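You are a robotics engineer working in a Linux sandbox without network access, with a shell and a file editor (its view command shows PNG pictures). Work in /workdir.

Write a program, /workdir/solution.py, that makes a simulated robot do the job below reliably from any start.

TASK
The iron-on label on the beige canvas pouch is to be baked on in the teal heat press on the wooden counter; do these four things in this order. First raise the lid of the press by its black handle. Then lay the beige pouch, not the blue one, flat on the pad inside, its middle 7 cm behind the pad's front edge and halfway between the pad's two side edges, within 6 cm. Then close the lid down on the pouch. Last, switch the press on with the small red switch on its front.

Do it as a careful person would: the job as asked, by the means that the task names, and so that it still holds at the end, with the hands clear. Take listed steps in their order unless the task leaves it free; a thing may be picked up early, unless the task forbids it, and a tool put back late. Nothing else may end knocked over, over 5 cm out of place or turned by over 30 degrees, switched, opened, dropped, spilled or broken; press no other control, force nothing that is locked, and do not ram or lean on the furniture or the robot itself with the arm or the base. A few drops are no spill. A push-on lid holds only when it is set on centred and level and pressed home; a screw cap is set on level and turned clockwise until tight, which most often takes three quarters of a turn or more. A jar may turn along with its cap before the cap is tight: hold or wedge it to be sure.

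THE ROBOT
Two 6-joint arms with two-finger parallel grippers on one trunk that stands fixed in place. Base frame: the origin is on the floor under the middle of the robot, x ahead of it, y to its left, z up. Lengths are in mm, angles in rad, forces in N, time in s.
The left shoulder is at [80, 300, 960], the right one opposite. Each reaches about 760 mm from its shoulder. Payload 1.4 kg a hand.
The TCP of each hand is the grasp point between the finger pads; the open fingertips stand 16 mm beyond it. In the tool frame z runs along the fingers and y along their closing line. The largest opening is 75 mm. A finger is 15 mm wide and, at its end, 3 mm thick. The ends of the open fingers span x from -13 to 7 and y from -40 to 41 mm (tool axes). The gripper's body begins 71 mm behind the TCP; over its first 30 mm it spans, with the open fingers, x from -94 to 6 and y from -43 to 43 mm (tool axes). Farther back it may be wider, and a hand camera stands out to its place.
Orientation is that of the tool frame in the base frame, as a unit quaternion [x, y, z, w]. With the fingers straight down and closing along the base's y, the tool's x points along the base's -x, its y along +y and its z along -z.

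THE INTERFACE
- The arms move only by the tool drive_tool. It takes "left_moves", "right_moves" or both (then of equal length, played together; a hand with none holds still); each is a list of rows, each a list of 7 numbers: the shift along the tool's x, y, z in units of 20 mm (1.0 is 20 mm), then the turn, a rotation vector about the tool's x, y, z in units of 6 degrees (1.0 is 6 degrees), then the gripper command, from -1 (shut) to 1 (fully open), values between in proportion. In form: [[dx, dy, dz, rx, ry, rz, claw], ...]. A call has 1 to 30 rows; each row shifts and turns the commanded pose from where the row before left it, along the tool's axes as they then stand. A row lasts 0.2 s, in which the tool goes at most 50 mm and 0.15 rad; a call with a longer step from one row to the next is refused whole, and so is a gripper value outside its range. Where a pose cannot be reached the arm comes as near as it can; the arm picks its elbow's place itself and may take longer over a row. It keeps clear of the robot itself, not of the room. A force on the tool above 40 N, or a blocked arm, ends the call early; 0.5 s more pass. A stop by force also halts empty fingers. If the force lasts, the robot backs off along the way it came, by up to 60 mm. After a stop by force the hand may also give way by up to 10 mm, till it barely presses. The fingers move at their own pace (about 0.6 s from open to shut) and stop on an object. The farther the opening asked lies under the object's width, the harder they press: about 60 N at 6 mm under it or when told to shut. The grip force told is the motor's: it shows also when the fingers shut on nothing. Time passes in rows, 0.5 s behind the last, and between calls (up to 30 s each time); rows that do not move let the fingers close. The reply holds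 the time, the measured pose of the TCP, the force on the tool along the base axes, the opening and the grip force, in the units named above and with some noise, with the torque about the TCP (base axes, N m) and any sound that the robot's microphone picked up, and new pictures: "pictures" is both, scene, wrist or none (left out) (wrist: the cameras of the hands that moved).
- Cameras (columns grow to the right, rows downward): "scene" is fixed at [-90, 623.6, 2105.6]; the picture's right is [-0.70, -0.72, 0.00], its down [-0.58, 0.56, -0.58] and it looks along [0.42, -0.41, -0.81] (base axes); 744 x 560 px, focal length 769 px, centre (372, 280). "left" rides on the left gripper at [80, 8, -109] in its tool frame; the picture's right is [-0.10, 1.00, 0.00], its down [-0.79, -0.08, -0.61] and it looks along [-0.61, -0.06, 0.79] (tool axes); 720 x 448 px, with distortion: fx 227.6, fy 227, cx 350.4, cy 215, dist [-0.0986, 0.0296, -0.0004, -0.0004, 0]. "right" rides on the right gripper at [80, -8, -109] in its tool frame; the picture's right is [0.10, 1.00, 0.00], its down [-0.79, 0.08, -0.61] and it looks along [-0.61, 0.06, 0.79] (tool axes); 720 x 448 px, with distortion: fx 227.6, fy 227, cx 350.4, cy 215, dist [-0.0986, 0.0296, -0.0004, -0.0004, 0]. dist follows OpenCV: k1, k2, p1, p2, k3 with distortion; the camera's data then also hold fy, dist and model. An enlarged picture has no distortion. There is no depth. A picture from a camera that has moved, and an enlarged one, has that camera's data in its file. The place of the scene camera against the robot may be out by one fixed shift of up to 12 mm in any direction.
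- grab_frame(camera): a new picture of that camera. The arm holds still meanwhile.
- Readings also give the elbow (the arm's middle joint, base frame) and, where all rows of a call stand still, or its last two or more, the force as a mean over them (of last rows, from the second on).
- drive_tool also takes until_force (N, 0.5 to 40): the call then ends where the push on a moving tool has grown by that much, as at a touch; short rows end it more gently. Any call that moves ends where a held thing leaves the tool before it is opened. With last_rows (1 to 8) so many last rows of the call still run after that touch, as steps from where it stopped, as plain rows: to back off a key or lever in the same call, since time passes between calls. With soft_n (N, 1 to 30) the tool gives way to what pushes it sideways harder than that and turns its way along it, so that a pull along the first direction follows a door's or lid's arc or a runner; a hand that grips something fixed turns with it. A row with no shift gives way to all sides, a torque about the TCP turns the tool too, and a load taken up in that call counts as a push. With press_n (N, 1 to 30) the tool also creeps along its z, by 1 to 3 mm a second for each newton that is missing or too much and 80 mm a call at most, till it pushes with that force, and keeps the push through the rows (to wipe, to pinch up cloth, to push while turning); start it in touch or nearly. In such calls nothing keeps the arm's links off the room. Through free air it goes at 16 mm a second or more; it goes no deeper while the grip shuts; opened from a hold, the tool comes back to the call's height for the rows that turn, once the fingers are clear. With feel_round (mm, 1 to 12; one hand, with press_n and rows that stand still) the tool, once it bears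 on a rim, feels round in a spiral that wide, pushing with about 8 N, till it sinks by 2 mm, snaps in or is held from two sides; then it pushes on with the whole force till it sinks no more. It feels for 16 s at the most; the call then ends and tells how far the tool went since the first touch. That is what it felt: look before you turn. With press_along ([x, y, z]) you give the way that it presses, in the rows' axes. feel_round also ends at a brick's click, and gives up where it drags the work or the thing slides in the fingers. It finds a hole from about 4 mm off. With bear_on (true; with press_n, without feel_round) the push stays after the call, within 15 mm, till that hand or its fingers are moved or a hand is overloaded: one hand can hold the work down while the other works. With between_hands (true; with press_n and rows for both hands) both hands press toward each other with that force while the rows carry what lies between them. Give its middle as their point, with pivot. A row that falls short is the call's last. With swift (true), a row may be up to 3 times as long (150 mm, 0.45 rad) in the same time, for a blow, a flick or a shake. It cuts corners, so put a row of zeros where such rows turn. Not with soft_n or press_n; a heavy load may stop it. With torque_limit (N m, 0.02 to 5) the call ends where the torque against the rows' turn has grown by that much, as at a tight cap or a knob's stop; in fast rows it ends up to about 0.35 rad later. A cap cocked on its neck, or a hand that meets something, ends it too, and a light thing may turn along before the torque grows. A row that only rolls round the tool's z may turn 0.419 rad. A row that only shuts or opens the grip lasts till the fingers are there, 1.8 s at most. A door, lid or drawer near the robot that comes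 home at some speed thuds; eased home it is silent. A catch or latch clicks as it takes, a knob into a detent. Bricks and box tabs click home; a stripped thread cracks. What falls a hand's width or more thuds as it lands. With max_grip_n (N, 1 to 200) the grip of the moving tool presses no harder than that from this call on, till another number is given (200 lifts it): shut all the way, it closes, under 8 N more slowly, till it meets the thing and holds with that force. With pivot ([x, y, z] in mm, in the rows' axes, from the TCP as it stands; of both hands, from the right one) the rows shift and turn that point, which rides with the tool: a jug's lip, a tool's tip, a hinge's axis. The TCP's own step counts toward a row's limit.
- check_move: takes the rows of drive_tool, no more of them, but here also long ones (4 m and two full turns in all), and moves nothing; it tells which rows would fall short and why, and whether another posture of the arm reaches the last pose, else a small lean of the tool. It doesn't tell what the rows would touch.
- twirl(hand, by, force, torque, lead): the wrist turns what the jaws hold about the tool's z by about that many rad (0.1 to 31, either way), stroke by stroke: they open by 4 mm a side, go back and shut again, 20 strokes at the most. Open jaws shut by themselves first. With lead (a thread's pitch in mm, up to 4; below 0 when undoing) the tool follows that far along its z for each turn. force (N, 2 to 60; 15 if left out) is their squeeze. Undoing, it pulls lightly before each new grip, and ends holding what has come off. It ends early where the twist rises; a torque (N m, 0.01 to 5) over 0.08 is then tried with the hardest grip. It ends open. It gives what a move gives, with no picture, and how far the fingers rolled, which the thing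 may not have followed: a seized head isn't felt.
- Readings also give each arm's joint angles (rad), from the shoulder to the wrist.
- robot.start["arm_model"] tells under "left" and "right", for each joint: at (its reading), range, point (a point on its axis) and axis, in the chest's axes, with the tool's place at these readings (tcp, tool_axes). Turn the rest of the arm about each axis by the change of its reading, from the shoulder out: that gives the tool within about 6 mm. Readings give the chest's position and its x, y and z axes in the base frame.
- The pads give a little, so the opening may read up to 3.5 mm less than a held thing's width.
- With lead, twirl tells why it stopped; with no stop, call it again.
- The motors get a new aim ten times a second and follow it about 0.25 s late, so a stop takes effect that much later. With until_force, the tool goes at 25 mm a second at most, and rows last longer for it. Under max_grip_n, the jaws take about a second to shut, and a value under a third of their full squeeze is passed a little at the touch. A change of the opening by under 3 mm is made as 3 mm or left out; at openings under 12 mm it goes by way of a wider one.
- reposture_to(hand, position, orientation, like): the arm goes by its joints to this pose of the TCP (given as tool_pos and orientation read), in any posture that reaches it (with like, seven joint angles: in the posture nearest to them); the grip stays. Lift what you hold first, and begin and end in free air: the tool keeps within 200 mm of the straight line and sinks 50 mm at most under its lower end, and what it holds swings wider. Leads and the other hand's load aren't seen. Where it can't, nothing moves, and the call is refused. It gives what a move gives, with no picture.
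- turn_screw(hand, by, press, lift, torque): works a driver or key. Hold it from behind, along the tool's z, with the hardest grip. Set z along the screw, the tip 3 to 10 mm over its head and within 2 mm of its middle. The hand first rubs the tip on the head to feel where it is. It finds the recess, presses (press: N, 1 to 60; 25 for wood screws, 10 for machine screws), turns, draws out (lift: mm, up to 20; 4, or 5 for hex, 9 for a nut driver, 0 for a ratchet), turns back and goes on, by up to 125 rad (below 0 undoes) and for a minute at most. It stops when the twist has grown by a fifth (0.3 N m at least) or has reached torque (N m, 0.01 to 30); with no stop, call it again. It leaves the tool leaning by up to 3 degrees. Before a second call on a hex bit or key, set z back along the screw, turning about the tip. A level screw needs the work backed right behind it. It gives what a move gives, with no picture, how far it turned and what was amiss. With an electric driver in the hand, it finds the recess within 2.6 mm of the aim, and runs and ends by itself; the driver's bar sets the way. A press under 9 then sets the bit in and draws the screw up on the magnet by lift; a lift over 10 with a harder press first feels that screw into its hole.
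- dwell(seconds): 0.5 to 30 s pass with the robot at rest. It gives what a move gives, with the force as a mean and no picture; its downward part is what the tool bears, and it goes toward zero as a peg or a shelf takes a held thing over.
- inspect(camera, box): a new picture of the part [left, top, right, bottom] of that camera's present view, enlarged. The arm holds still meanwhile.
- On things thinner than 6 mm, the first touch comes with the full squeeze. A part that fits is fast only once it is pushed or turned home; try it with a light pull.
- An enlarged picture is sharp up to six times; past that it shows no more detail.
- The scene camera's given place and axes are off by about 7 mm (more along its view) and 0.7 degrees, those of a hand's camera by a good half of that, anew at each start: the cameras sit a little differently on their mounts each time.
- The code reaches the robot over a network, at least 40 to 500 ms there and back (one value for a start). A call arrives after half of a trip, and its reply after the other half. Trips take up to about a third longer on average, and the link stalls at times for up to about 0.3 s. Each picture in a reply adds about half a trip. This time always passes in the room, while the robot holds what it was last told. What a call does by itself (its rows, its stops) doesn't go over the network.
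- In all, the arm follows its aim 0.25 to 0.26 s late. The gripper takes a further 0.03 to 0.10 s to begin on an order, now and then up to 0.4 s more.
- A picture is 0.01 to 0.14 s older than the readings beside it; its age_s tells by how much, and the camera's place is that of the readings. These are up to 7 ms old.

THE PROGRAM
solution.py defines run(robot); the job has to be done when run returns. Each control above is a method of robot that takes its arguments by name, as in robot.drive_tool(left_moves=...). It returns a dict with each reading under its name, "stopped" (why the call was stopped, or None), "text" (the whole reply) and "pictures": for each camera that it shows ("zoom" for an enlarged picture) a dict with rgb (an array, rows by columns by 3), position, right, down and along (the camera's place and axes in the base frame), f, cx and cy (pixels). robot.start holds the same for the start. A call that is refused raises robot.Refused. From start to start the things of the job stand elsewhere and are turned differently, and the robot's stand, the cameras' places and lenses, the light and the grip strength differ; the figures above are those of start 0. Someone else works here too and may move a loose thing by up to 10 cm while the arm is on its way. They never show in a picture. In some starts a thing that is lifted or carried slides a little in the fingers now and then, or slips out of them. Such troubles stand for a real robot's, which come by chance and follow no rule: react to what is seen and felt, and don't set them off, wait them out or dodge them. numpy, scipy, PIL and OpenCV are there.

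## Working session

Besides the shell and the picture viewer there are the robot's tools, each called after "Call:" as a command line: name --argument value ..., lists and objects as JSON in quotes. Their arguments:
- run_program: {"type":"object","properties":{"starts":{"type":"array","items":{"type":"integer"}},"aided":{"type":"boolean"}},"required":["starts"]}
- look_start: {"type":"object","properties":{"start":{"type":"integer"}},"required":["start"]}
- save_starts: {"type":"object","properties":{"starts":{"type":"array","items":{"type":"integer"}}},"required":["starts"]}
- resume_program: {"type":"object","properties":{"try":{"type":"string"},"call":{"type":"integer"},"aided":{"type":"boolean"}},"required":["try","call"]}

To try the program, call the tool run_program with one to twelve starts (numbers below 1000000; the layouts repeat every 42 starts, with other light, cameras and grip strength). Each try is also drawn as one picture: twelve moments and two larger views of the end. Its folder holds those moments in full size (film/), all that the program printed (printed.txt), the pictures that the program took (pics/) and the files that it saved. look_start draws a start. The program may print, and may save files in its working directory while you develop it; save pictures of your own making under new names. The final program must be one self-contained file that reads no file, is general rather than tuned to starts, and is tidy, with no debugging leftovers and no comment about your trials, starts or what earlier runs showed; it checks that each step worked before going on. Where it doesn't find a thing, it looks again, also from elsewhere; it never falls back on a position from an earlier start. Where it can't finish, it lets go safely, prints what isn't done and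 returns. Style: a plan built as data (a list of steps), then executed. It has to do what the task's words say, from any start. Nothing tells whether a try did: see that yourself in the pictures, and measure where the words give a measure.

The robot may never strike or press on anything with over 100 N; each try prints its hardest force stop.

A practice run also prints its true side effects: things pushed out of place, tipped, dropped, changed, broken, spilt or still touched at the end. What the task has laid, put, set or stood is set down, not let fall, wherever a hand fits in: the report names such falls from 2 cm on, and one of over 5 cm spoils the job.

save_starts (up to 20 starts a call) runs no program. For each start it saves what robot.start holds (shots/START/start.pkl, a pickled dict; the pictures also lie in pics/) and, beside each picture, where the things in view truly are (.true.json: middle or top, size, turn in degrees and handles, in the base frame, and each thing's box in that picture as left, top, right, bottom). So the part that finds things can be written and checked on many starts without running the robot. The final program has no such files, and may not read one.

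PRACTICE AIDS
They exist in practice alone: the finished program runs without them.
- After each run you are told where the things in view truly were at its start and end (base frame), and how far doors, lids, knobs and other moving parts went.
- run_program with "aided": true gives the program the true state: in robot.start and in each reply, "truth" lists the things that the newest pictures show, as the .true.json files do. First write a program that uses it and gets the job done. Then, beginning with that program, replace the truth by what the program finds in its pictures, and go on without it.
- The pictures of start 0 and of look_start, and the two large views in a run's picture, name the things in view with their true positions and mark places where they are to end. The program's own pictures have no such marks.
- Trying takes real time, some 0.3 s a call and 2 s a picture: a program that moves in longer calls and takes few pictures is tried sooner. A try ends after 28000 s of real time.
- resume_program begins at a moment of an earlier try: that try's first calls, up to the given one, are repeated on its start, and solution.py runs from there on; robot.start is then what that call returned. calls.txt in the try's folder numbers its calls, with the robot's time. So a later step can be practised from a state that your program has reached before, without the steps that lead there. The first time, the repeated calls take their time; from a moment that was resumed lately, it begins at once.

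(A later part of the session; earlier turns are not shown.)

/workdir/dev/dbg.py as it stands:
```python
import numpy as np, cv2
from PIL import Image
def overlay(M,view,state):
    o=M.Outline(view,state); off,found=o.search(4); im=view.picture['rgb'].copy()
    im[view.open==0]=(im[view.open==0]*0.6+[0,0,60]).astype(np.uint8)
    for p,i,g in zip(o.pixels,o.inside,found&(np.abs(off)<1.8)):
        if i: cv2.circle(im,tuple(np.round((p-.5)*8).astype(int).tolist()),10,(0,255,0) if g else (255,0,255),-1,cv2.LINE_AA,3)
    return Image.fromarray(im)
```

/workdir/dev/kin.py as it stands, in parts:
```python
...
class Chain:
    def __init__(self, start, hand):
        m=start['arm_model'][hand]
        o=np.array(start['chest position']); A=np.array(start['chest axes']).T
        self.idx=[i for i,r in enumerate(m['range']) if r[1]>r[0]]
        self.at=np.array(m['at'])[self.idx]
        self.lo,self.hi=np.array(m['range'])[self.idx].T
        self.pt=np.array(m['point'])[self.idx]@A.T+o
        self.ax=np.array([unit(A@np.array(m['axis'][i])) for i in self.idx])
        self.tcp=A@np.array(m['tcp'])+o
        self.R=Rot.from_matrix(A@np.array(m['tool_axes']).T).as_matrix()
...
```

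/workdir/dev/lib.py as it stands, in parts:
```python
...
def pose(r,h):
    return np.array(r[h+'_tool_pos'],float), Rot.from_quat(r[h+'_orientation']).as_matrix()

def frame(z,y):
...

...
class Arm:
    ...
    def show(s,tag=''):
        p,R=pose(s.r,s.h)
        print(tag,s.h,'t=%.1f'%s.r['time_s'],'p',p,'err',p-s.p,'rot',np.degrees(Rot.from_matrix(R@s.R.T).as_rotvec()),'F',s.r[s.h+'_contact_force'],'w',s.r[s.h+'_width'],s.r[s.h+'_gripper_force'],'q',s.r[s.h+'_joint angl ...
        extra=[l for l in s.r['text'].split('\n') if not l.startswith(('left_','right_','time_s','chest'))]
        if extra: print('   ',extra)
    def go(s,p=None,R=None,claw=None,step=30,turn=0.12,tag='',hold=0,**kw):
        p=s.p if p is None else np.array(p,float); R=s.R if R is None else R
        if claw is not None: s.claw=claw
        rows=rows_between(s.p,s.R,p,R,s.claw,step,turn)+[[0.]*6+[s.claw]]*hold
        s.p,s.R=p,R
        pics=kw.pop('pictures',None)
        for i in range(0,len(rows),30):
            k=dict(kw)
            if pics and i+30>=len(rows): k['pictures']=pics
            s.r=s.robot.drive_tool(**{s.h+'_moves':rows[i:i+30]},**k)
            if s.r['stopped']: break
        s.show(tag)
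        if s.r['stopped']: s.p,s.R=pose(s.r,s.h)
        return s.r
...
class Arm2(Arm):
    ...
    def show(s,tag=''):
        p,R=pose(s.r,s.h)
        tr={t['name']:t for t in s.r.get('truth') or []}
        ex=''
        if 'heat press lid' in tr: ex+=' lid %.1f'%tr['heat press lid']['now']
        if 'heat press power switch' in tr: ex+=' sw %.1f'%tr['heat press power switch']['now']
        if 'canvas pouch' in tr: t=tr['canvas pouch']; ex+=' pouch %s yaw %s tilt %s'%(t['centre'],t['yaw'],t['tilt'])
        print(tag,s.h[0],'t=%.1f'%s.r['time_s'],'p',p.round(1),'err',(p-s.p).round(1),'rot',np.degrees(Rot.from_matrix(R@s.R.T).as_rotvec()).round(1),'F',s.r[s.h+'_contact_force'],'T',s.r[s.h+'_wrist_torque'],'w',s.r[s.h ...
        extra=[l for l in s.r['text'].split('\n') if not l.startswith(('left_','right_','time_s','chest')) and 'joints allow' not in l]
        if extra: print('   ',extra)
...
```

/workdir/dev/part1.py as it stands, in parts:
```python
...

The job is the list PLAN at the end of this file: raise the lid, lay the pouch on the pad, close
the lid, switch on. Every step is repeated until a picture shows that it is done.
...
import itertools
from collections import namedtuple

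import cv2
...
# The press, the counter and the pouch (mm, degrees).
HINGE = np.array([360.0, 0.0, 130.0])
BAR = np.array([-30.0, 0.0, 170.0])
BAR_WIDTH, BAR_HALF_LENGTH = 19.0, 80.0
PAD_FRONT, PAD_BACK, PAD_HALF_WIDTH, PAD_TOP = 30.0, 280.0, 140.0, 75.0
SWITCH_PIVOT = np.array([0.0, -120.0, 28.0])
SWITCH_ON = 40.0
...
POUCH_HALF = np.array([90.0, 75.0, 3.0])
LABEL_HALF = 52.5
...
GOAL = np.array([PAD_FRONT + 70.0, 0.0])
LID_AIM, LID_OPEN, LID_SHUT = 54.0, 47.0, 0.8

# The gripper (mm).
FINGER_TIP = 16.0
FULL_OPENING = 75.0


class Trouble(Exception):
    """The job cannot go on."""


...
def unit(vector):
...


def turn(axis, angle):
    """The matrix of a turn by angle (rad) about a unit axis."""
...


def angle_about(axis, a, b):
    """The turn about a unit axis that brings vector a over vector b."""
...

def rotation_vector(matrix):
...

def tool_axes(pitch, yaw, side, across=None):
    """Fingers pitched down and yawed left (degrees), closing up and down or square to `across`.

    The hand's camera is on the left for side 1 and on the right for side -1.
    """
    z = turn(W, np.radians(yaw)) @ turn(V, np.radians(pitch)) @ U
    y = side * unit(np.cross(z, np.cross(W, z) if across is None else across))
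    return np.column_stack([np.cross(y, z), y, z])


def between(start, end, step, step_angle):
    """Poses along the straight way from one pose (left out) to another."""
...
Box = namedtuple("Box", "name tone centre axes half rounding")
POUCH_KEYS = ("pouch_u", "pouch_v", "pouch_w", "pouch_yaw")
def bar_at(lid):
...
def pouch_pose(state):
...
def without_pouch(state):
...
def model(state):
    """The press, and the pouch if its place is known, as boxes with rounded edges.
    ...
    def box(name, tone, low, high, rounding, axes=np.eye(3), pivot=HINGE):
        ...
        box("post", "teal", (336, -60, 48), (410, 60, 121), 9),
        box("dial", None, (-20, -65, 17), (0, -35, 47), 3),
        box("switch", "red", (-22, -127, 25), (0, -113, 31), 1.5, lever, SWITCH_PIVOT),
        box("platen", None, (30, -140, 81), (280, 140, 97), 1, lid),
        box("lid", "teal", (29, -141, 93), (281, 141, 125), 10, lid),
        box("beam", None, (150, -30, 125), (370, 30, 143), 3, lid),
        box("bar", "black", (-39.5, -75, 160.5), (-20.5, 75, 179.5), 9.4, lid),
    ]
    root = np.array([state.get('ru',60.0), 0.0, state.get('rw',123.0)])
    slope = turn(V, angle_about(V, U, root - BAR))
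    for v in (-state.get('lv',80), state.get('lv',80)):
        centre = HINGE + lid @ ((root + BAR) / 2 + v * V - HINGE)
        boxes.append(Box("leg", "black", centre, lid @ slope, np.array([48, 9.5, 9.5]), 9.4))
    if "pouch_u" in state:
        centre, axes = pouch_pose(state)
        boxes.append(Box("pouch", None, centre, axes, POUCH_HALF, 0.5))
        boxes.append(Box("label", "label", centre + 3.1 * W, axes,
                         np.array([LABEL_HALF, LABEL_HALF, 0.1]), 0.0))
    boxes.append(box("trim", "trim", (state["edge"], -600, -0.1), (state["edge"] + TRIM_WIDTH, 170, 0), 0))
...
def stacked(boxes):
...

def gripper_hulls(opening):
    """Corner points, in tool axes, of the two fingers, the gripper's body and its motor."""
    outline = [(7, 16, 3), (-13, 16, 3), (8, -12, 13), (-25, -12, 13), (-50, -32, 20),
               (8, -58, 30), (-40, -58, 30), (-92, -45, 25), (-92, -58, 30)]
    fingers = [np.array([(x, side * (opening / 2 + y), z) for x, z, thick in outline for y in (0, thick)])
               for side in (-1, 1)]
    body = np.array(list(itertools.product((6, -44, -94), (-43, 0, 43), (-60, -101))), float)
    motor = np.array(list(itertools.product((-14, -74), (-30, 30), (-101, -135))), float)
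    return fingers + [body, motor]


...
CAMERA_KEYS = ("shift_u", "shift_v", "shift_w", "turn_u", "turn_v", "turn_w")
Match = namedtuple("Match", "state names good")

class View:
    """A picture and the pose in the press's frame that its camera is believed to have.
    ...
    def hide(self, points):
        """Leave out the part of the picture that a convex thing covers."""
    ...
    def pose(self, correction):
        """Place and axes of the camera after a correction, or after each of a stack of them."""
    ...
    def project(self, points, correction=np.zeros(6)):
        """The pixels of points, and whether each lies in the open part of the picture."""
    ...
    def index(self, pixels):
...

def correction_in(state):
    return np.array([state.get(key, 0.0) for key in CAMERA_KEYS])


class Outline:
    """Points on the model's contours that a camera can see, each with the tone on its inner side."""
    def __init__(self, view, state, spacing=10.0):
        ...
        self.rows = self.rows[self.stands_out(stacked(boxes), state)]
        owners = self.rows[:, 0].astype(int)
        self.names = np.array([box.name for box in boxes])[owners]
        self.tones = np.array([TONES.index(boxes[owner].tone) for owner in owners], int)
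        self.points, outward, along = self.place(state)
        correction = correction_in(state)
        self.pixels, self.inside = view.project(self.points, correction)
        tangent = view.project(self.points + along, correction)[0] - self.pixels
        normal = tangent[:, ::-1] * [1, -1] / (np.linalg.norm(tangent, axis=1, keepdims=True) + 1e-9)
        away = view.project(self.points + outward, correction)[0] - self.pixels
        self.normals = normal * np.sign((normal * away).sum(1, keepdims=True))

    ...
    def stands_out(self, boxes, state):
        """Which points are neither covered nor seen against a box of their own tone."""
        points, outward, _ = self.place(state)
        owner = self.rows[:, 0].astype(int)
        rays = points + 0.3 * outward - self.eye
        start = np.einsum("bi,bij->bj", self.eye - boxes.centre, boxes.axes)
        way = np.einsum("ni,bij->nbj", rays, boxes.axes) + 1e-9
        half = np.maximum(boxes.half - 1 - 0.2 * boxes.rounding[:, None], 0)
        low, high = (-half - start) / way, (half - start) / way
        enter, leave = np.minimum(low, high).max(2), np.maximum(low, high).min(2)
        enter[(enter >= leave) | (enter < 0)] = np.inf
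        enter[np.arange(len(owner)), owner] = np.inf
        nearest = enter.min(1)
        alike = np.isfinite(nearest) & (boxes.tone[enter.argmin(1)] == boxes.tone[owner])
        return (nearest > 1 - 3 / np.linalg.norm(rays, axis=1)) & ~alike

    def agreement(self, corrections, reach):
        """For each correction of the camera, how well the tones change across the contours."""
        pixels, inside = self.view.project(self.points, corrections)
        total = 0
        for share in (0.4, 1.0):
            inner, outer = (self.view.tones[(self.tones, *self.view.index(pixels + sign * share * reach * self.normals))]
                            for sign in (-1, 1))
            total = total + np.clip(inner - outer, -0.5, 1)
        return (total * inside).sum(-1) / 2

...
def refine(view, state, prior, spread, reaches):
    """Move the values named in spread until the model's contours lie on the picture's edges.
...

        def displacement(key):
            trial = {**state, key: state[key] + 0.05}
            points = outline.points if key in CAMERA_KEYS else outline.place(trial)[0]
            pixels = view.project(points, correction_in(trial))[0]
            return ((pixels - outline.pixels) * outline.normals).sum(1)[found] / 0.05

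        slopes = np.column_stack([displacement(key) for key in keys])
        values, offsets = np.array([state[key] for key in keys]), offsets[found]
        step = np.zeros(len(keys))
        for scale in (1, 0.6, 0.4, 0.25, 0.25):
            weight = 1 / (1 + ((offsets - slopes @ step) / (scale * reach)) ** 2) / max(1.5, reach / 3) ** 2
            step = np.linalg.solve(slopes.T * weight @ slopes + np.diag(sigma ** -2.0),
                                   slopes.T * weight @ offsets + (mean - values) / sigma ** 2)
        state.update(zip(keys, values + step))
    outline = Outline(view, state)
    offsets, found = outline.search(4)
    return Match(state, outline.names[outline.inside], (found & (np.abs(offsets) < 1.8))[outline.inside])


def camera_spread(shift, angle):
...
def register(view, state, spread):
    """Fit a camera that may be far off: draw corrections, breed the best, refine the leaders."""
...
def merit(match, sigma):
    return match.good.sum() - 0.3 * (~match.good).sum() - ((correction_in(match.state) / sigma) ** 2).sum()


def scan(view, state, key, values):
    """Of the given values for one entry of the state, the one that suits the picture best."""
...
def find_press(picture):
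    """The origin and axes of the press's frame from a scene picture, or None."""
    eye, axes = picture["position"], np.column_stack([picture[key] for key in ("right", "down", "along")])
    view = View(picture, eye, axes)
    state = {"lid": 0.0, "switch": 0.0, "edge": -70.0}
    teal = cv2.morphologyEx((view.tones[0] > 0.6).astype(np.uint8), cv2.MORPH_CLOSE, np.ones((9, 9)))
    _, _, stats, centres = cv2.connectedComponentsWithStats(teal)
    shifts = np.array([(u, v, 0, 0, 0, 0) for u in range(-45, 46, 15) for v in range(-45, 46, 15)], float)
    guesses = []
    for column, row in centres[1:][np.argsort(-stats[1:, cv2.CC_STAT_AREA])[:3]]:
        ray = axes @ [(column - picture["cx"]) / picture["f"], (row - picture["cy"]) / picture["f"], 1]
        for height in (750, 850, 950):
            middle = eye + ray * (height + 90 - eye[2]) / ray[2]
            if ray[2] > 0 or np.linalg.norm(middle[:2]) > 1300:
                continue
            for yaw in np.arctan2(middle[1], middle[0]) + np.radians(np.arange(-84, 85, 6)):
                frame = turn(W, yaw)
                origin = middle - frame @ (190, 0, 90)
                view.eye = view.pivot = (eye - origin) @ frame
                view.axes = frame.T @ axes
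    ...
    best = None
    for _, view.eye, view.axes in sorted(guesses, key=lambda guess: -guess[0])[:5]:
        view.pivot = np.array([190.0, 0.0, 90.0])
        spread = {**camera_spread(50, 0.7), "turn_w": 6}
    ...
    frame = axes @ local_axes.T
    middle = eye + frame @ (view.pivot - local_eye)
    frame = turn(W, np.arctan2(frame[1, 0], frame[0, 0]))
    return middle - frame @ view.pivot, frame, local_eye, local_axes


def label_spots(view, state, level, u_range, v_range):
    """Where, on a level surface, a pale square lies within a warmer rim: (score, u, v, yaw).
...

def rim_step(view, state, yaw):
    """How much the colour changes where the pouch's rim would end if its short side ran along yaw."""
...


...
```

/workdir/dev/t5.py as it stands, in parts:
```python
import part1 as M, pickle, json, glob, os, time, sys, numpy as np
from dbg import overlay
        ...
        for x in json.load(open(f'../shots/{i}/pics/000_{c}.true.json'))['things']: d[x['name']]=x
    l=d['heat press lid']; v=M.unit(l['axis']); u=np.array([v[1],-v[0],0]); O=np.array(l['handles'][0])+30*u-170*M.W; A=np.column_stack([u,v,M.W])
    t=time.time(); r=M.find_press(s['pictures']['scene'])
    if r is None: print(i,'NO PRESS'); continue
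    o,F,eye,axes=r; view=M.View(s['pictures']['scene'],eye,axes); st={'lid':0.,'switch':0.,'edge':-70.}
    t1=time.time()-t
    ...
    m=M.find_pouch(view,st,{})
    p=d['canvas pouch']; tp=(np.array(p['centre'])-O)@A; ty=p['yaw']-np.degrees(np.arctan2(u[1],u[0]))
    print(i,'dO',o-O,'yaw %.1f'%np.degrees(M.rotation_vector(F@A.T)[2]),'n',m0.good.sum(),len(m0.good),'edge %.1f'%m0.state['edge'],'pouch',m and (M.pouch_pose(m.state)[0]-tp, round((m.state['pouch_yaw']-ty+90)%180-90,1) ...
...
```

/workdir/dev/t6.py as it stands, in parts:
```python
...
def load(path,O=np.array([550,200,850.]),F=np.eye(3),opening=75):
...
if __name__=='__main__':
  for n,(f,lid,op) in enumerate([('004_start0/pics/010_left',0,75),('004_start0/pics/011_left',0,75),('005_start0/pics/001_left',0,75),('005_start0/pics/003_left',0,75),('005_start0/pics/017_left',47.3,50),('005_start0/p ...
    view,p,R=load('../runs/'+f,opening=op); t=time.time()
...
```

View /tmp/m.png

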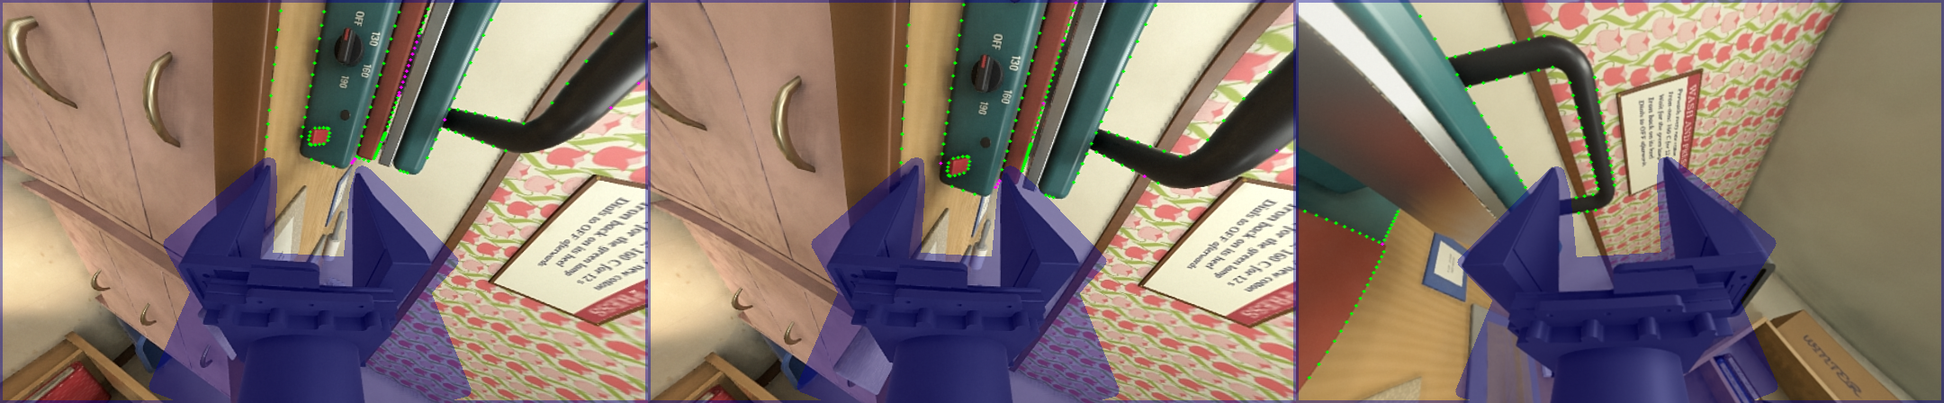

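```bash
cd /workdir/dev; python - <<'E'
s=open('part1.py').read()
s=s.replace("BAR_WIDTH, BAR_HALF_LENGTH = 19.0, 80.0\n","BAR_WIDTH = 19.0\n")
s=s.replace("HINGE = np.array([360.0, 0.0, 130.0])\n","MIDDLE = np.array([190.0, 0.0, 90.0])\nHINGE = np.array([360.0, 0.0, 130.0])\n")
s=s.replace("root = np.array([state.get('ru',60.0), 0.0, state.get('rw',123.0)])","root = np.array([60.0, 0.0, 128.0])")
s=s.replace("(-state.get('lv',80), state.get('lv',80))","(-80, 80)")
s=s.replace('Match = namedtuple("Match", "state names good")','Match = namedtuple("Match", "state names good weights")')
s=s.replace('''def gripper_hulls(opening):''','''def first_hit(eye, rays, boxes, skip=None):
    """For each ray, the share of its length at which it first enters a box, and that box's number."""
    start = np.einsum("bi,bij->bj", eye - boxes.centre, boxes.axes)
    way = np.einsum("ni,bij->nbj", rays, boxes.axes) + 1e-9
    half = np.maximum(boxes.half - 1 - 0.2 * boxes.rounding[:, None], 0)
    low, high = (-half - start) / way, (half - start) / way
    enter, leave = np.minimum(low, high).max(2), np.maximum(low, high).min(2)
    enter[(enter >= leave) | (enter < 0)] = np.inf
    if skip is not None:
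        enter[np.arange(len(rays)), skip] = np.inf
    return enter.min(1), enter.argmin(1)


def distances(points, boxes):
    """The distance of each point from the nearest box; below zero inside one."""
    excess = np.abs(np.einsum("nbi,bij->nbj", points[:, None] - boxes.centre, boxes.axes)) - boxes.half
    return (np.linalg.norm(np.maximum(excess, 0), axis=2) + np.minimum(excess.max(2), 0)).min(1)


def gripper_hulls(opening):''')
i=s.index('        start = np.einsum("bi,bij->bj", self.eye'); j=s.index('        return (nearest > 1 - 3')
s=s[:i]+'''        nearest, other = first_hit(self.eye, rays, boxes, skip=owner)
        alike = np.isfinite(nearest) & (boxes.tone[other] == boxes.tone[owner])
'''+s[j:]
s=s.replace('''        normal = tangent[:, ::-1] * [1, -1] / (np.linalg.norm(tangent, axis=1, keepdims=True) + 1e-9)
''','''        scale = np.linalg.norm(tangent, axis=1) + 1e-9
        self.weights = np.clip(1.5 * scale, 0.2, 2.0)
        normal = tangent[:, ::-1] * [1, -1] / scale[:, None]
''')
s=s.replace("return (total * inside).sum(-1) / 2","return (total * inside) @ self.weights / 2")
s=s.replace('''        values, offsets = np.array([state[key] for key in keys]), offsets[found]
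''','''        values, offsets = np.array([state[key] for key in keys]), offsets[found]
        trust = outline.weights[found] / max(1.5, reach / 3) ** 2
''')
s=s.replace("weight = 1 / (1 + ((offsets - slopes @ step) / (scale * reach)) ** 2) / max(1.5, reach / 3) ** 2","weight = trust / (1 + ((offsets - slopes @ step) / (scale * reach)) ** 2)")
s=s.replace("    return Match(state, outline.names[outline.inside], (found & (np.abs(offsets) < 1.8))[outline.inside])",
"    good = found & (np.abs(offsets) < 1.8)\n    return Match(state, *(column[outline.inside] for column in (outline.names, good, outline.weights)))")
s=s.replace("return match.good.sum() - 0.3 * (~match.good).sum() - ((correction_in(match.state) / sigma) ** 2).sum()","return match.weights @ np.where(match.good, 1, -0.3) - ((correction_in(match.state) / sigma) ** 2).sum()")
s=s.replace('''middle - frame @ (190, 0, 90)''','''middle - frame @ MIDDLE''').replace("height + 90 - eye[2]","height + MIDDLE[2] - eye[2]")
s=s.replace("view.pivot = np.array([190.0, 0.0, 90.0])","view.pivot = MIDDLE")
s=s.replace("eye + frame @ (view.pivot - local_eye)","eye + frame @ (MIDDLE - local_eye)").replace("return middle - frame @ view.pivot, frame, local_eye, local_axes","return middle - frame @ MIDDLE, frame")
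s=s.replace('from a scene picture, or None','from one picture, or None')
s=s.replace('''class Trouble(Exception):
    """The job cannot go on."""
''','''class Setback(Exception):
    """An attempt cannot go on."""
''')
i=s.index('def rim_step')
s=s[:i]+'''def rim_colours(view, state, yaw):
    """Going outward along yaw: the change of colour from label to rim, and where a short side ends.

    None if too little of that side is in view.
    """
    centre, axes = pouch_pose({**state, "pouch_yaw": yaw})
    correction = correction_in(state)
    eye = view.pose(correction)[0]
    press = stacked(model(without_pouch(state)))
    colours, visible = [], True
    for distance in (LABEL_HALF - 9, POUCH_HALF[1] - 10, POUCH_HALF[1] + 8):
        strip = [(distance + a, b, POUCH_HALF[2]) for a in (-3, 0, 3) for b in range(-45, 46, 3)]
        points = centre + np.array(strip) @ axes.T
        pixels, inside = view.project(points, correction)
        visible = visible & inside & (first_hit(eye, points - eye, press)[0] > 0.99)
        colours.append(np.log(view.rgb[view.index(pixels)] + 5))
    return np.median(np.diff(colours, axis=0)[:, visible], axis=1) if visible.sum() > 20 else None


def pouch_yaw(view, state):
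    """Which way the pouch's length runs, given its label; None unless a beige rim is seen round it."""
    steps = [[], []]
    for quarter in range(4):
        changes = rim_colours(view, state, state["pouch_yaw"] + 90 * quarter)
        if changes is not None:
            (red, _, blue), further = changes
            if -0.8 < red < -0.02 and -0.7 < blue - red < -0.08:
                steps[quarter % 2].append(np.linalg.norm(further - 0.7 * further.mean()))
    if sum(map(len, steps)) < 3:
        return None
    least = [min(pair) for pair in steps]
    if max(least) < 1.7 * min(least) + 0.005:
        return None
    return state["pouch_yaw"] + 90 * np.argmin(least)


def pouch_spread(shift, angle):
    return {"pouch_u": shift, "pouch_v": shift, "pouch_yaw": angle}


def shows_label(match, least):
    label = match.good[match.names == "label"]
    return label.sum() >= max(least, 0.6 * len(label))


def find_pouch(view, state, spread):
    """A match with the beige pouch on the counter or on the pad, or None."""
    state = without_pouch(state)
    surfaces = [(0.0, (state["edge"] - 80, 520), (-800, 200))]
    if state["lid"] > 20:
        surfaces.append((PAD_TOP, (PAD_FRONT - 90, PAD_BACK + 20), (-220, 220)))
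    spots = [(*spot, level) for level, *ranges in surfaces
             for spot in label_spots(view, state, level + 2 * POUCH_HALF[2], *ranges)]
    for _, u, v, yaw, level in sorted(spots, reverse=True):
        guess = {**state, **dict(zip(POUCH_KEYS, (u, v, level + POUCH_HALF[2], yaw)))}
        prior = {key: value for key, value in guess.items() if key not in CAMERA_KEYS}
        match = refine(view, guess, prior, {**spread, **pouch_spread(40, 15)}, (12, 9, 7, 5, 4))
        match.state["pouch_yaw"] = pouch_yaw(view, match.state) if shows_label(match, 20) else None
        if match.state["pouch_yaw"] is not None:
            return match
    return None
'''
open('part1.py','w').write(s)
t=open('t5.py').read()
t=t.replace("o,F,eye,axes=r; view=M.View(s['pictures']['scene'],eye,axes); st={'lid':0.,'switch':0.,'edge':-70.}",
"o,F=r; pic=s['pictures']['scene']; view=M.View(pic,(pic['position']-o)@F,F.T@np.column_stack([pic[k] for k in ('right','down','along')]),M.MIDDLE); st={'lid':0.,'switch':0.,'edge':-70.}; st=M.refine(view,st,st,M.camera_spread(10,1),(7,5,4,3)).state")
open('t5.py','w').write(t)
E
OMP_NUM_THREADS=1 python t5.py 2>&1 | sed 's/np.float64//; s/array//; s/t [0-9. ]*$//' | cut -c1-120; sed -i "s/031_left',47.3,40/031_left',47.3,0/; s/038_left',47.3,40/038_left',47.3,0/; s/017_left',47.3,50/017_left',47.3,75/; s/020_left',47.3,50/020_left',47.3,75/" t6.py; OMP_NUM_THREADS=1 python t6.py | sed 's/np.float64//; s/array//g'
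```

```text
0 dO [14.8 12.6  3. ] yaw -0.5 n 251 368 edge -70.3 pouch (([0.3, 2.7, 0. ]), (0.2), 40) 
1 dO [  0.7 -12.2   2. ] yaw -0.7 n 311 382 edge -70.2 pouch (([0. , 2.1, 0. ]), (0.3), 40) 
2 dO [-11.    9.   11.9] yaw 0.1 n 303 319 edge -70.1 pouch (([-0.1,  0.4,  0. ]), (-0.3), 40) 
3 dO [  5.5 -12.9  -1.5] yaw -0.6 n 314 364 edge -70.1 pouch (([ 0.1, -0.1,  0. ]), (-0.2), 40) 
4 dO [-23.3   1.8   8.1] yaw 0.7 n 267 340 edge -70.1 pouch (([0.3, 0.2, 0. ]), (0.5), 40) 
5 dO [5.7 7.  9.2] yaw -0.3 n 284 371 edge -70.3 pouch (([0.3, 1.7, 0. ]), (0.3), 40) 
6 dO [16.5  9.4 11.6] yaw -0.7 n 295 322 edge -70.0 pouch (([-0.1,  0. ,  0. ]), (0.5), 40) 
7 dO [ -4.2  -9.3 -12.3] yaw -0.0 n 282 306 edge -70.0 pouch (([ 0.2, -0.5,  0. ]), (0.3), 35) 
8 dO [-10.3  -4.8   8.4] yaw 0.2 n 326 376 edge -69.9 pouch (([-0.2,  0.2,  0. ]), (-0.4), 32) 
9 dO [6.2 0.6 5.4] yaw 0.2 n 303 364 edge -70.1 pouch (([ 0.7, -0.1,  0. ]), (0.4), 36) 
10 dO [-17.1   5.5   9.4] yaw 0.1 n 284 345 edge -70.0 pouch (([ 0.4, -0.1,  0. ]), (-0.3), 37) 
11 dO [10.9 -0.8 -5.9] yaw -0.4 n 287 367 edge -70.3 pouch (([0.1, 2. , 0. ]), (0.1), 40) 
12 dO [19.2  5.2  6. ] yaw -0.3 n 314 375 edge -70.0 pouch (([0.3, 0.7, 0. ]), (0.1), 35) 
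13 dO [  0.2  -9.2 -24.4] yaw -0.9 n 314 381 edge -70.0 pouch (([ 0.6, -0.1,  0. ]), (0.4), 40) 
14 dO [10.1 -7.2  2.1] yaw -0.3 n 331 364 edge -70.0 pouch (([0.8, 0.6, 0. ]), (-0.1), 40) 
15 dO [  3.9 -12.7  -2.8] yaw -0.2 n 237 385 edge -70.1 pouch (([0.2, 2. , 0. ]), (0.4), 40) 
16 dO [14.8  8.4 10. ] yaw -0.9 n 313 380 edge -69.8 pouch (([ 0.4, -0.1,  0. ]), (-0.3), 40) 
17 dO [11.9 11.4 15.1] yaw -0.7 n 289 369 edge -70.2 pouch (([-0.1,  2.8,  0. ]), (0.3), 40) 
18 dO [-4.5 -5.   5.5] yaw 0.7 n 288 354 edge -70.0 pouch (([0.6, 0.7, 0. ]), (-0.1), 40) 
19 dO [ 5.3  4.6 10.7] yaw -0.5 n 298 376 edge -70.0 pouch (([0.5, 0.9, 0. ]), (0.1), 25) 
20 dO [ 2.1 -2.1  3. ] yaw -0.2 n 329 363 edge -70.1 pouch (([0.5, 0.1, 0. ]), (-0.2), 32) 
21 dO [ 9.6 10.5  5. ] yaw 0.5 n 309 317 edge -69.9 pouch (([-0.5,  2.8,  0. ]), (1.0), 23) 
22 dO [-11.5   8.   10.1] yaw -0.4 n 312 362 edge -69.9 pouch (([-0.6,  0.9,  0. ]), (-0.5), 26) 
23 dO [-3.5 -4.2 -6.4] yaw -0.1 n 302 322 edge -70.1 pouch (([0. , 0.5, 0. ]), (-0.1), 40) 
24 dO [-5.6 -7.  -0.1] yaw -0.0 n 265 316 edge -69.8 pouch (([-0.7,  0.6,  0. ]), (-0.6), 40) 
25 dO [20.7 -3.8  4.3] yaw -1.0 n 294 352 edge -69.9 pouch (([0. , 0.7, 0. ]), (0.1), 40) 
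26 dO [-0.1 -3.8  9.4] yaw 0.1 n 285 301 edge -69.8 pouch (([-0.4, -0. ,  0. ]), (-0.6), 31) 
27 dO [-14.2  -4.3  -5.4] yaw 0.2 n 286 365 edge -70.1 pouch (([ 0.3, -0.1,  0. ]), (0.3), 40) 
28 dO [-4.5  4.2  3.7] yaw -0.1 n 309 343 edge -70.1 pouch (([0.2, 0.4, 0. ]), (0.3), 40) 
29 dO [-9.3 -2.2 11.2] yaw 0.0 n 312 316 edge -70.1 pouch (([-0. ,  0.2,  0. ]), (0.5), 40) 
30 dO [-9.4 -8.2 -3.4] yaw -0.0 n 307 334 edge -69.9 pouch (([-0. , -0.1,  0. ]), (0.3), 40) 
31 dO [  0.1 -12.1   3.7] yaw 0.1 n 304 334 edge -70.1 pouch (([-0.2,  0.2,  0. ]), (0.7), 40) 
32 dO [-4.8  3.7  0.2] yaw -0.2 n 297 313 edge -70.1 pouch (([-0. ,  0.1,  0. ]), (0.1), 40) 
33 dO [ 2.2 -4.1  6.8] yaw 0.0 n 327 376 edge -70.1 pouch (([0.4, 1.2, 0. ]), (0.4), 40) 
34 dO [13.7 -2.5  5.9] yaw 0.4 n 316 365 edge -70.0 pouch (([1. , 0.1, 0. ]), (0.4), 40) 
35 dO [3.3 3.2 8.4] yaw -0.6 n 277 379 edge -70.4 pouch (([-0.1,  3.5,  0. ]), (0.4), 40) 
36 dO [ 5.3 -9.3 -3.3] yaw -0.0 n 304 310 edge -69.9 pouch (([0.1, 0. , 0. ]), (0.0), 40) 
37 dO [-1.9  2.7 -9.3] yaw -0.2 n 261 371 edge -70.1 pouch (([-0.2,  1.5,  0. ]), (-0.1), 40) 
38 dO [ 0.9 -6.7  3.9] yaw -0.4 n 302 331 edge -69.9 pouch (([-0.2,  0.3,  0. ]), (-0.2), 33) 
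39 dO [-1.1 -0.8  5.3] yaw -0.7 n 318 346 edge -69.9 pouch (([ 0.1, -0.2,  0. ]), (0.1), 40) 
40 dO [-20.5   7.5 -10.8] yaw 0.4 n 283 318 edge -70.1 pouch (([-0.1, -0.1,  0. ]), (0.0), 40) 
41 dO [12.9 13.5  6.1] yaw -0.3 n 323 364 edge -69.8 pouch (([-0.5,  0.2,  0. ]), (0.4), 40) 
42 dO [  0.2 -14.8   9.9] yaw -0.3 n 297 380 edge -70.0 pouch (([0.5, 0. , 0. ]), (0.1), 40) 
50 dO [-0.5 -4.5  1.8] yaw 0.2 n 312 373 edge -70.1 pouch (([-0.3,  1. ,  0. ]), (-0.7), 29) 
004_start0/pics/010_left [-150.9   -1.3  200.8] [ 4.8  3.6 -0.1  2.2  0.4 -1. ] 187 212 (([  23.4, -289.6,    3. ]), (11.9), ([ 4.7,  3.8, -0.1,  2.2,  0.4, -1.1])) 0.2 0.4
004_start0/pics/011_left [-150.9   -2.3  103.3] [ 5.8 -1.2 -0.2  1.3  0.3 -2.2] 48 66 None 0.2 0.4
005_start0/pics/001_left [-113.2   14.2  199.3] [ 1.6 -4.1 -3.1  2.3  0.5  0. ] 133 154 None 0.2 0.5
005_start0/pics/003_left [-32.1   0.9 170.6] [ 0.8 -7.9 -3.4  2.3  0.6  0.1] 109 134 None 0.2 0.5
005_start0/pics/017_left [ 50.4  15.7 434.9] [ 5.3 -6.9 -5.2  1.4  0.8  1.5] 97 98 None 0.3 0.6
005_start0/pics/020_left [-151.    -2.   249.9] [ 3.4  5.1 -0.2  2.5  0.1 -1.1] 242 271 (([  23.5, -289.8,    3. ]), (11.8), ([ 3.4,  4.5, -0.2,  2.6,  0.1, -1.1])) 0.3 0.5
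008_start0/pics/002_right [ -45.2 -321.1  120.6] [  3.4 -11.2 -15.9   1.5   4.7   0.5] 46 97 (([  23.4, -293.5,    3. ]), (12.2), ([ -0.8,  -9.8, -10. ,  -0.2,   4.4,   0.1])) 0.2 0.4
008_start0/pics/012_right [ -75.9 -134.1   65.1] [  6.   -6.1 -17.3  -3.1   2.9   0.3] 126 147 None 0.2 0.5
008_start0/pics/014_right [ -53.  -117.8   58.4] [  4.7  -2.4 -16.   -2.8   3.3   0.5] 108 114 None 0.2 0.5
007_start0/pics/031_left [ -46.1 -257.   146. ] [ 4.4  0.5 -3.6  3.  -0.8 -0.4] 96 185 (([  22.9, -291. ,    3. ]), (12.2), ([ 3.9,  0.2, -2.7,  2.9, -0.7, -0.3])) 0.3 0.5
007_start0/pics/038_left [ -89.2 -262.5   63.2] [ 5.5  1.5 -2.3  2.8 -0.6 -0.9] 122 200 (([  24.1, -290.7,    3. ]), (11.8), ([ 5.5,  1.5, -2.3,  2.8, -0.6, -0.9])) 0.3 0.5
007_start0/pics/053_left [-9.2 13.  78.2] [ 3.3 -8.  -4.9  1.9  0.7  0.7] 78 135 None 0.3 0.5
```

```bash
cd /workdir/dev; cat > part2.py <<'E'


# -------------------------------------------------------------------------------------- arms

class Chain:
    """An arm's six joints in the press's frame, from the robot's own model of them."""

    def __init__(self, start, hand, origin, frame):
        data = start["arm_model"][hand]
        chest = frame.T @ np.array(start["chest axes"]).T
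        offset = (np.array(start["chest position"]) - origin) @ frame
        self.moving = [k for k, (low, high) in enumerate(data["range"]) if high > low]
        self.home = np.array(data["at"])[self.moving]
        self.low, self.high = np.array(data["range"])[self.moving].T
        self.points = offset + np.array(data["point"])[self.moving] @ chest.T
        self.axes = np.array([unit(chest @ data["axis"][k]) for k in self.moving])
        self.tcp = offset + chest @ data["tcp"]
        self.tool = Rotation.from_matrix(chest @ np.array(data["tool_axes"]).T).as_matrix()
        self.straight = self.home[2] - angle_about(self.axes[1], *np.diff(self.points[1:4], axis=0))

    def forward(self, joints):
        """The tool's pose, and a point on each joint's axis."""
        spin, shift, points = np.eye(3), np.zeros(3), []
        for point, axis, angle in zip(self.points, self.axes, joints - self.home):
            points.append(shift + spin @ point)
            spin = spin @ turn(axis, angle)
            shift = points[-1] - spin @ point
        return (shift + spin @ self.tcp, spin @ self.tool), np.array(points)

    def inverse(self, position, axes):
        """The joint angles for a pose, elbow up, or None if it is too far away."""
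        at, about, across = self.points, self.axes, self.axes[1]
        wrist_home = at[5] + about[5] * ((at[4] - at[5]) @ about[5])
        spin = axes @ self.tool.T
        wrist = position + spin @ (wrist_home - self.tcp)
        swing = angle_about(about[0], wrist_home - at[0], wrist - at[0])
        back = turn(about[0], -swing)
        wrist, pointing = at[0] + back @ (wrist - at[0]), back @ spin @ about[5]
        yaw = ((np.arcsin(np.clip(pointing @ across, -1, 1)) - np.arcsin(about[5] @ across))
               * np.sign(np.cross(about[4], about[5]) @ across))
        tilt = angle_about(across, turn(about[4], yaw) @ about[5], pointing)
        span = wrist - turn(across, tilt) @ (wrist_home - at[3]) - at[1]
        upper, fore = at[2] - at[1], at[3] - at[2]
        cosine = (span @ span - upper @ upper - fore @ fore) / (2 * np.linalg.norm(upper) * np.linalg.norm(fore))
        if abs(cosine) > 1:
            return None
        elbow = np.arccos(cosine) - angle_about(across, upper, fore)
        lift = angle_about(across, upper + turn(across, elbow) @ fore, span)
        rest = (turn(across, tilt) @ turn(about[4], yaw)).T @ back @ spin
        roll = angle_about(about[5], about[4], rest @ about[4])
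        joints = self.home + [swing, lift, elbow, tilt - lift - elbow, yaw, roll]
        middle = (self.low + self.high) / 2
        return (joints - middle + np.pi) % (2 * np.pi) - np.pi + middle

    def margin(self, joints):
        """How far (rad) the joints are from their stops, and the arm from being stretched out."""
        return min((joints - self.low).min(), (self.high - joints).min(), joints[2] - self.straight - 0.25)


class Arm:
    """One arm. Its poses are true ones: the readings with the correction that its camera found."""

    def __init__(self, cell, hand):
        self.cell, self.hand = cell, hand
        self.chain = Chain(cell.robot.start, hand, cell.origin, cell.frame)
        self.shift, self.spin, self.doubt = np.zeros(3), np.eye(3), 18.0
        self.opening = FULL_OPENING
        self.load = None
        self.way_back = None

    def read(self, name):
        return self.cell.readings[f"{self.hand}_{name}"]

    @property
    def joints(self):
        return np.array(self.read("joint angles"))[self.chain.moving]

    @property
    def pose(self):
        position = (np.array(self.read("tool_pos")) - self.cell.origin) @ self.cell.frame
        axes = self.cell.frame.T @ Rotation.from_quat(self.read("orientation")).as_matrix()
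        return position + self.shift, self.spin @ axes

    def pose_at(self, joints):
        (position, axes), _ = self.chain.forward(joints)
        return position + self.shift, self.spin @ axes

    def solve(self, pose):
        joints = self.chain.inverse(pose[0] - self.shift, self.spin.T @ pose[1])
        return joints if joints is not None and self.chain.margin(joints) > 0.02 else None

    def is_near(self, pose, distance, angle):
        position, axes = self.pose
        return (np.linalg.norm(pose[0] - position) < distance
                and np.linalg.norm(rotation_vector(axes.T @ pose[1])) < np.radians(angle))

    def spheres(self, joints, opening, tips=True):
        """Centres and radii of spheres that cover the arm from its elbow on."""
        (position, axes), at = self.chain.forward(joints)
        wrist = at[5] + axes[:, 2] * ((at[4] - at[5]) @ axes[:, 2])
        links = np.vstack([np.linspace(at[2], at[3], 6), wrist, wrist + 1.8 * (at[4] - wrist)])
        hand = np.vstack(gripper_hulls(opening) + [[(85, 0, -113), (40, 0, -120), (-44, 0, -135)]])
        radii = np.r_[np.full(len(links), 44), np.zeros(len(hand) - 3), 24, 15, 35]
        keep = np.r_[np.full(len(links), True), tips | (hand[:, 2] < -70) | (hand[:, 0] < -45)]
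        centres = np.vstack([links - position, hand @ axes.T]) @ self.spin.T + position + self.shift
        return centres[keep], radii[keep]

    def room(self, joints, opening, boxes, tips=True):
        """The gap between the arm and the nearest box."""
        centres, radii = self.spheres(joints, opening, tips)
        return (distances(centres, boxes) - radii).min()

    def drive(self, poses, step, **options):
        """Go through poses from where the tool is, at most step (mm) a row; why it stopped, or None."""
        rows, last = [], self.pose
        claw = 2 * self.opening / FULL_OPENING - 1
        for pose in poses:
            for position, axes in between(last, pose, step, min(0.13, step / 120)):
                rows.append([*(position - last[0]) @ last[1] / 20,
                             *np.degrees(rotation_vector(last[1].T @ axes)) / 6, claw])
                last = position, axes
        for first in range(0, len(rows), 30):
            moves = {f"{self.hand}_moves": np.array(rows[first:first + 30]).tolist()}
            reply = self.cell.call("drive_tool", **moves, **options)
            if reply["stopped"]:
                return reply["stopped"]
        return None

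    def follow(self, poses, step=25):
        stopped = self.drive(poses, step)
        if stopped:
            raise Setback(stopped)

    def nudge(self, shift, step=8):
        position, axes = self.pose
        self.follow([(position + shift, axes)], step)

    def reach(self, pose, step=12, tolerance=3.0):
        """Go straight to a pose, then make up for what the soft joints left out."""
        self.follow([pose], step)
        for _ in range(3):
            if self.is_near(pose, tolerance, 1.5):
                break
            self.follow([pose], 8)

    def grip(self, opening, force=200):
        self.opening = opening
        for _ in range(2):
            if not self.drive([self.pose], 1, max_grip_n=force):
                break

    def route(self, goal, opening):
        """Joint angles along a free way to a goal: the direct one, or one by way of a tucked arm."""
        start = self.joints
        boxes = self.cell.obstacles(self, self.cell.state)
        ends = [(self.pose_at(joints)[0], self.room(joints, opening, boxes)) for joints in (start, goal)]

        def is_free(joints):
            position = self.pose_at(joints)[0]
            wanted = min(30, *(room + 0.15 * np.linalg.norm(position - end) for end, room in ends))
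            return self.room(joints, opening, boxes) > wanted - 3

        random = np.random.default_rng(0)
        ways = [[start, goal]]
        for share in np.repeat(np.linspace(0.1, 1, 10), 25):
            vias = []
            for end in (start, goal):
                tucked = np.r_[end[0], PARKED[1:5], end[5]]
                via = end + share * random.uniform(0, 1.3, 6) * (tucked - end) + random.normal(0, 0.25 * share, 6)
                vias.append(np.clip(via, self.chain.low + 0.1, self.chain.high - 0.1))
            ways.append([start, *vias, goal])
        for way in sorted(ways, key=lambda way: np.linalg.norm(np.diff(way, axis=0), axis=1).sum()):
            path = np.vstack([np.linspace(a, b, int(np.abs(b - a).max() / 0.06) + 2)[1:]
                              for a, b in zip(way, way[1:])])
            if all(map(is_free, path[::5])) and all(map(is_free, path)):
                return path
        raise Setback(f"the {self.hand} arm has no free way")

    def travel(self, goal, opening):
        path = self.route(goal, max(opening, self.opening))
        self.opening = opening
        self.follow([self.pose_at(joints) for joints in path], 42)

    def park(self):
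        outward = np.sign(self.chain.axes[0] @ W) * (1 if self.hand == "left" else -1)
        goal = PARKED * [outward, 1, 1, 1, 1, 1]
        if np.abs(self.joints - goal).max() > 0.3:
            self.travel(goal, self.opening)

    def let_go(self):
        """Put down what the hand holds, open it and draw it back from the work."""
        if self.way_back is None:
            return
        (poses, opening, retreat), self.way_back = self.way_back, None
        if self.read("width") > EMPTY:
            self.drive(poses, 12)
        self.grip(opening)
        self.load = None
        position, axes = self.pose
        self.drive([(position + shift, axes) for shift in retreat], 14)


# -------------------------------------------------------------------------------------- cell

Move = namedtuple("Move", "cost arm opening poses lids", defaults=[None])


def camera_axes(picture):
    return np.column_stack([picture[key] for key in ("right", "down", "along")])


class Cell:
    """The robot, and what it knows of the press and the pouch."""

    def __init__(self, robot):
        self.robot, self.readings, self.clicks = robot, dict(robot.start), 0
        self.origin, self.frame = self.locate_press()
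        self.arms = [Arm(self, hand) for hand in ("left", "right")]
        self.tried = Counter()
        self.state = {"lid": 0.0, "switch": 0.0, "edge": -70.0}
        view = self.view("scene")
        fit = refine(view, self.state, self.state, camera_spread(10, 1), (7, 5, 4, 3)).state
        self.scene_correction = {key: fit[key] for key in CAMERA_KEYS}
        fit["edge"] = scan(view, fit, "edge", np.arange(-160, -20, 2.0))
        self.state["edge"] = refine(view, fit, fit, {"edge": 5}, (4, 3)).state["edge"]
        self.survey()

    def call(self, control, **arguments):
        reply = getattr(self.robot, control)(**arguments)
        self.readings.update(reply)
        self.clicks += "click" in reply["text"]
        return reply

    def picture(self, camera):
        return self.call("grab_frame", camera=camera)["pictures"][camera]

    def locate_press(self):
        """Seek the press with each camera, raising the hands between the rounds."""
        for _ in range(3):
            for camera in ("scene", "left", "right"):
                found = find_press(self.picture(camera))
                if found:
                    return found
            rise = {f"{hand}_moves": [[*Rotation.from_quat(self.readings[f"{hand}_orientation"]).inv()
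                                       .apply([-0.3, 0, 1]).tolist(), 0, 0, 0, 1]] * 4 for hand in ("left", "right")}
            self.call("drive_tool", **rise)
        raise Setback("the press is not to be seen")

    def view(self, camera, arm=None):
        picture = self.picture(camera)
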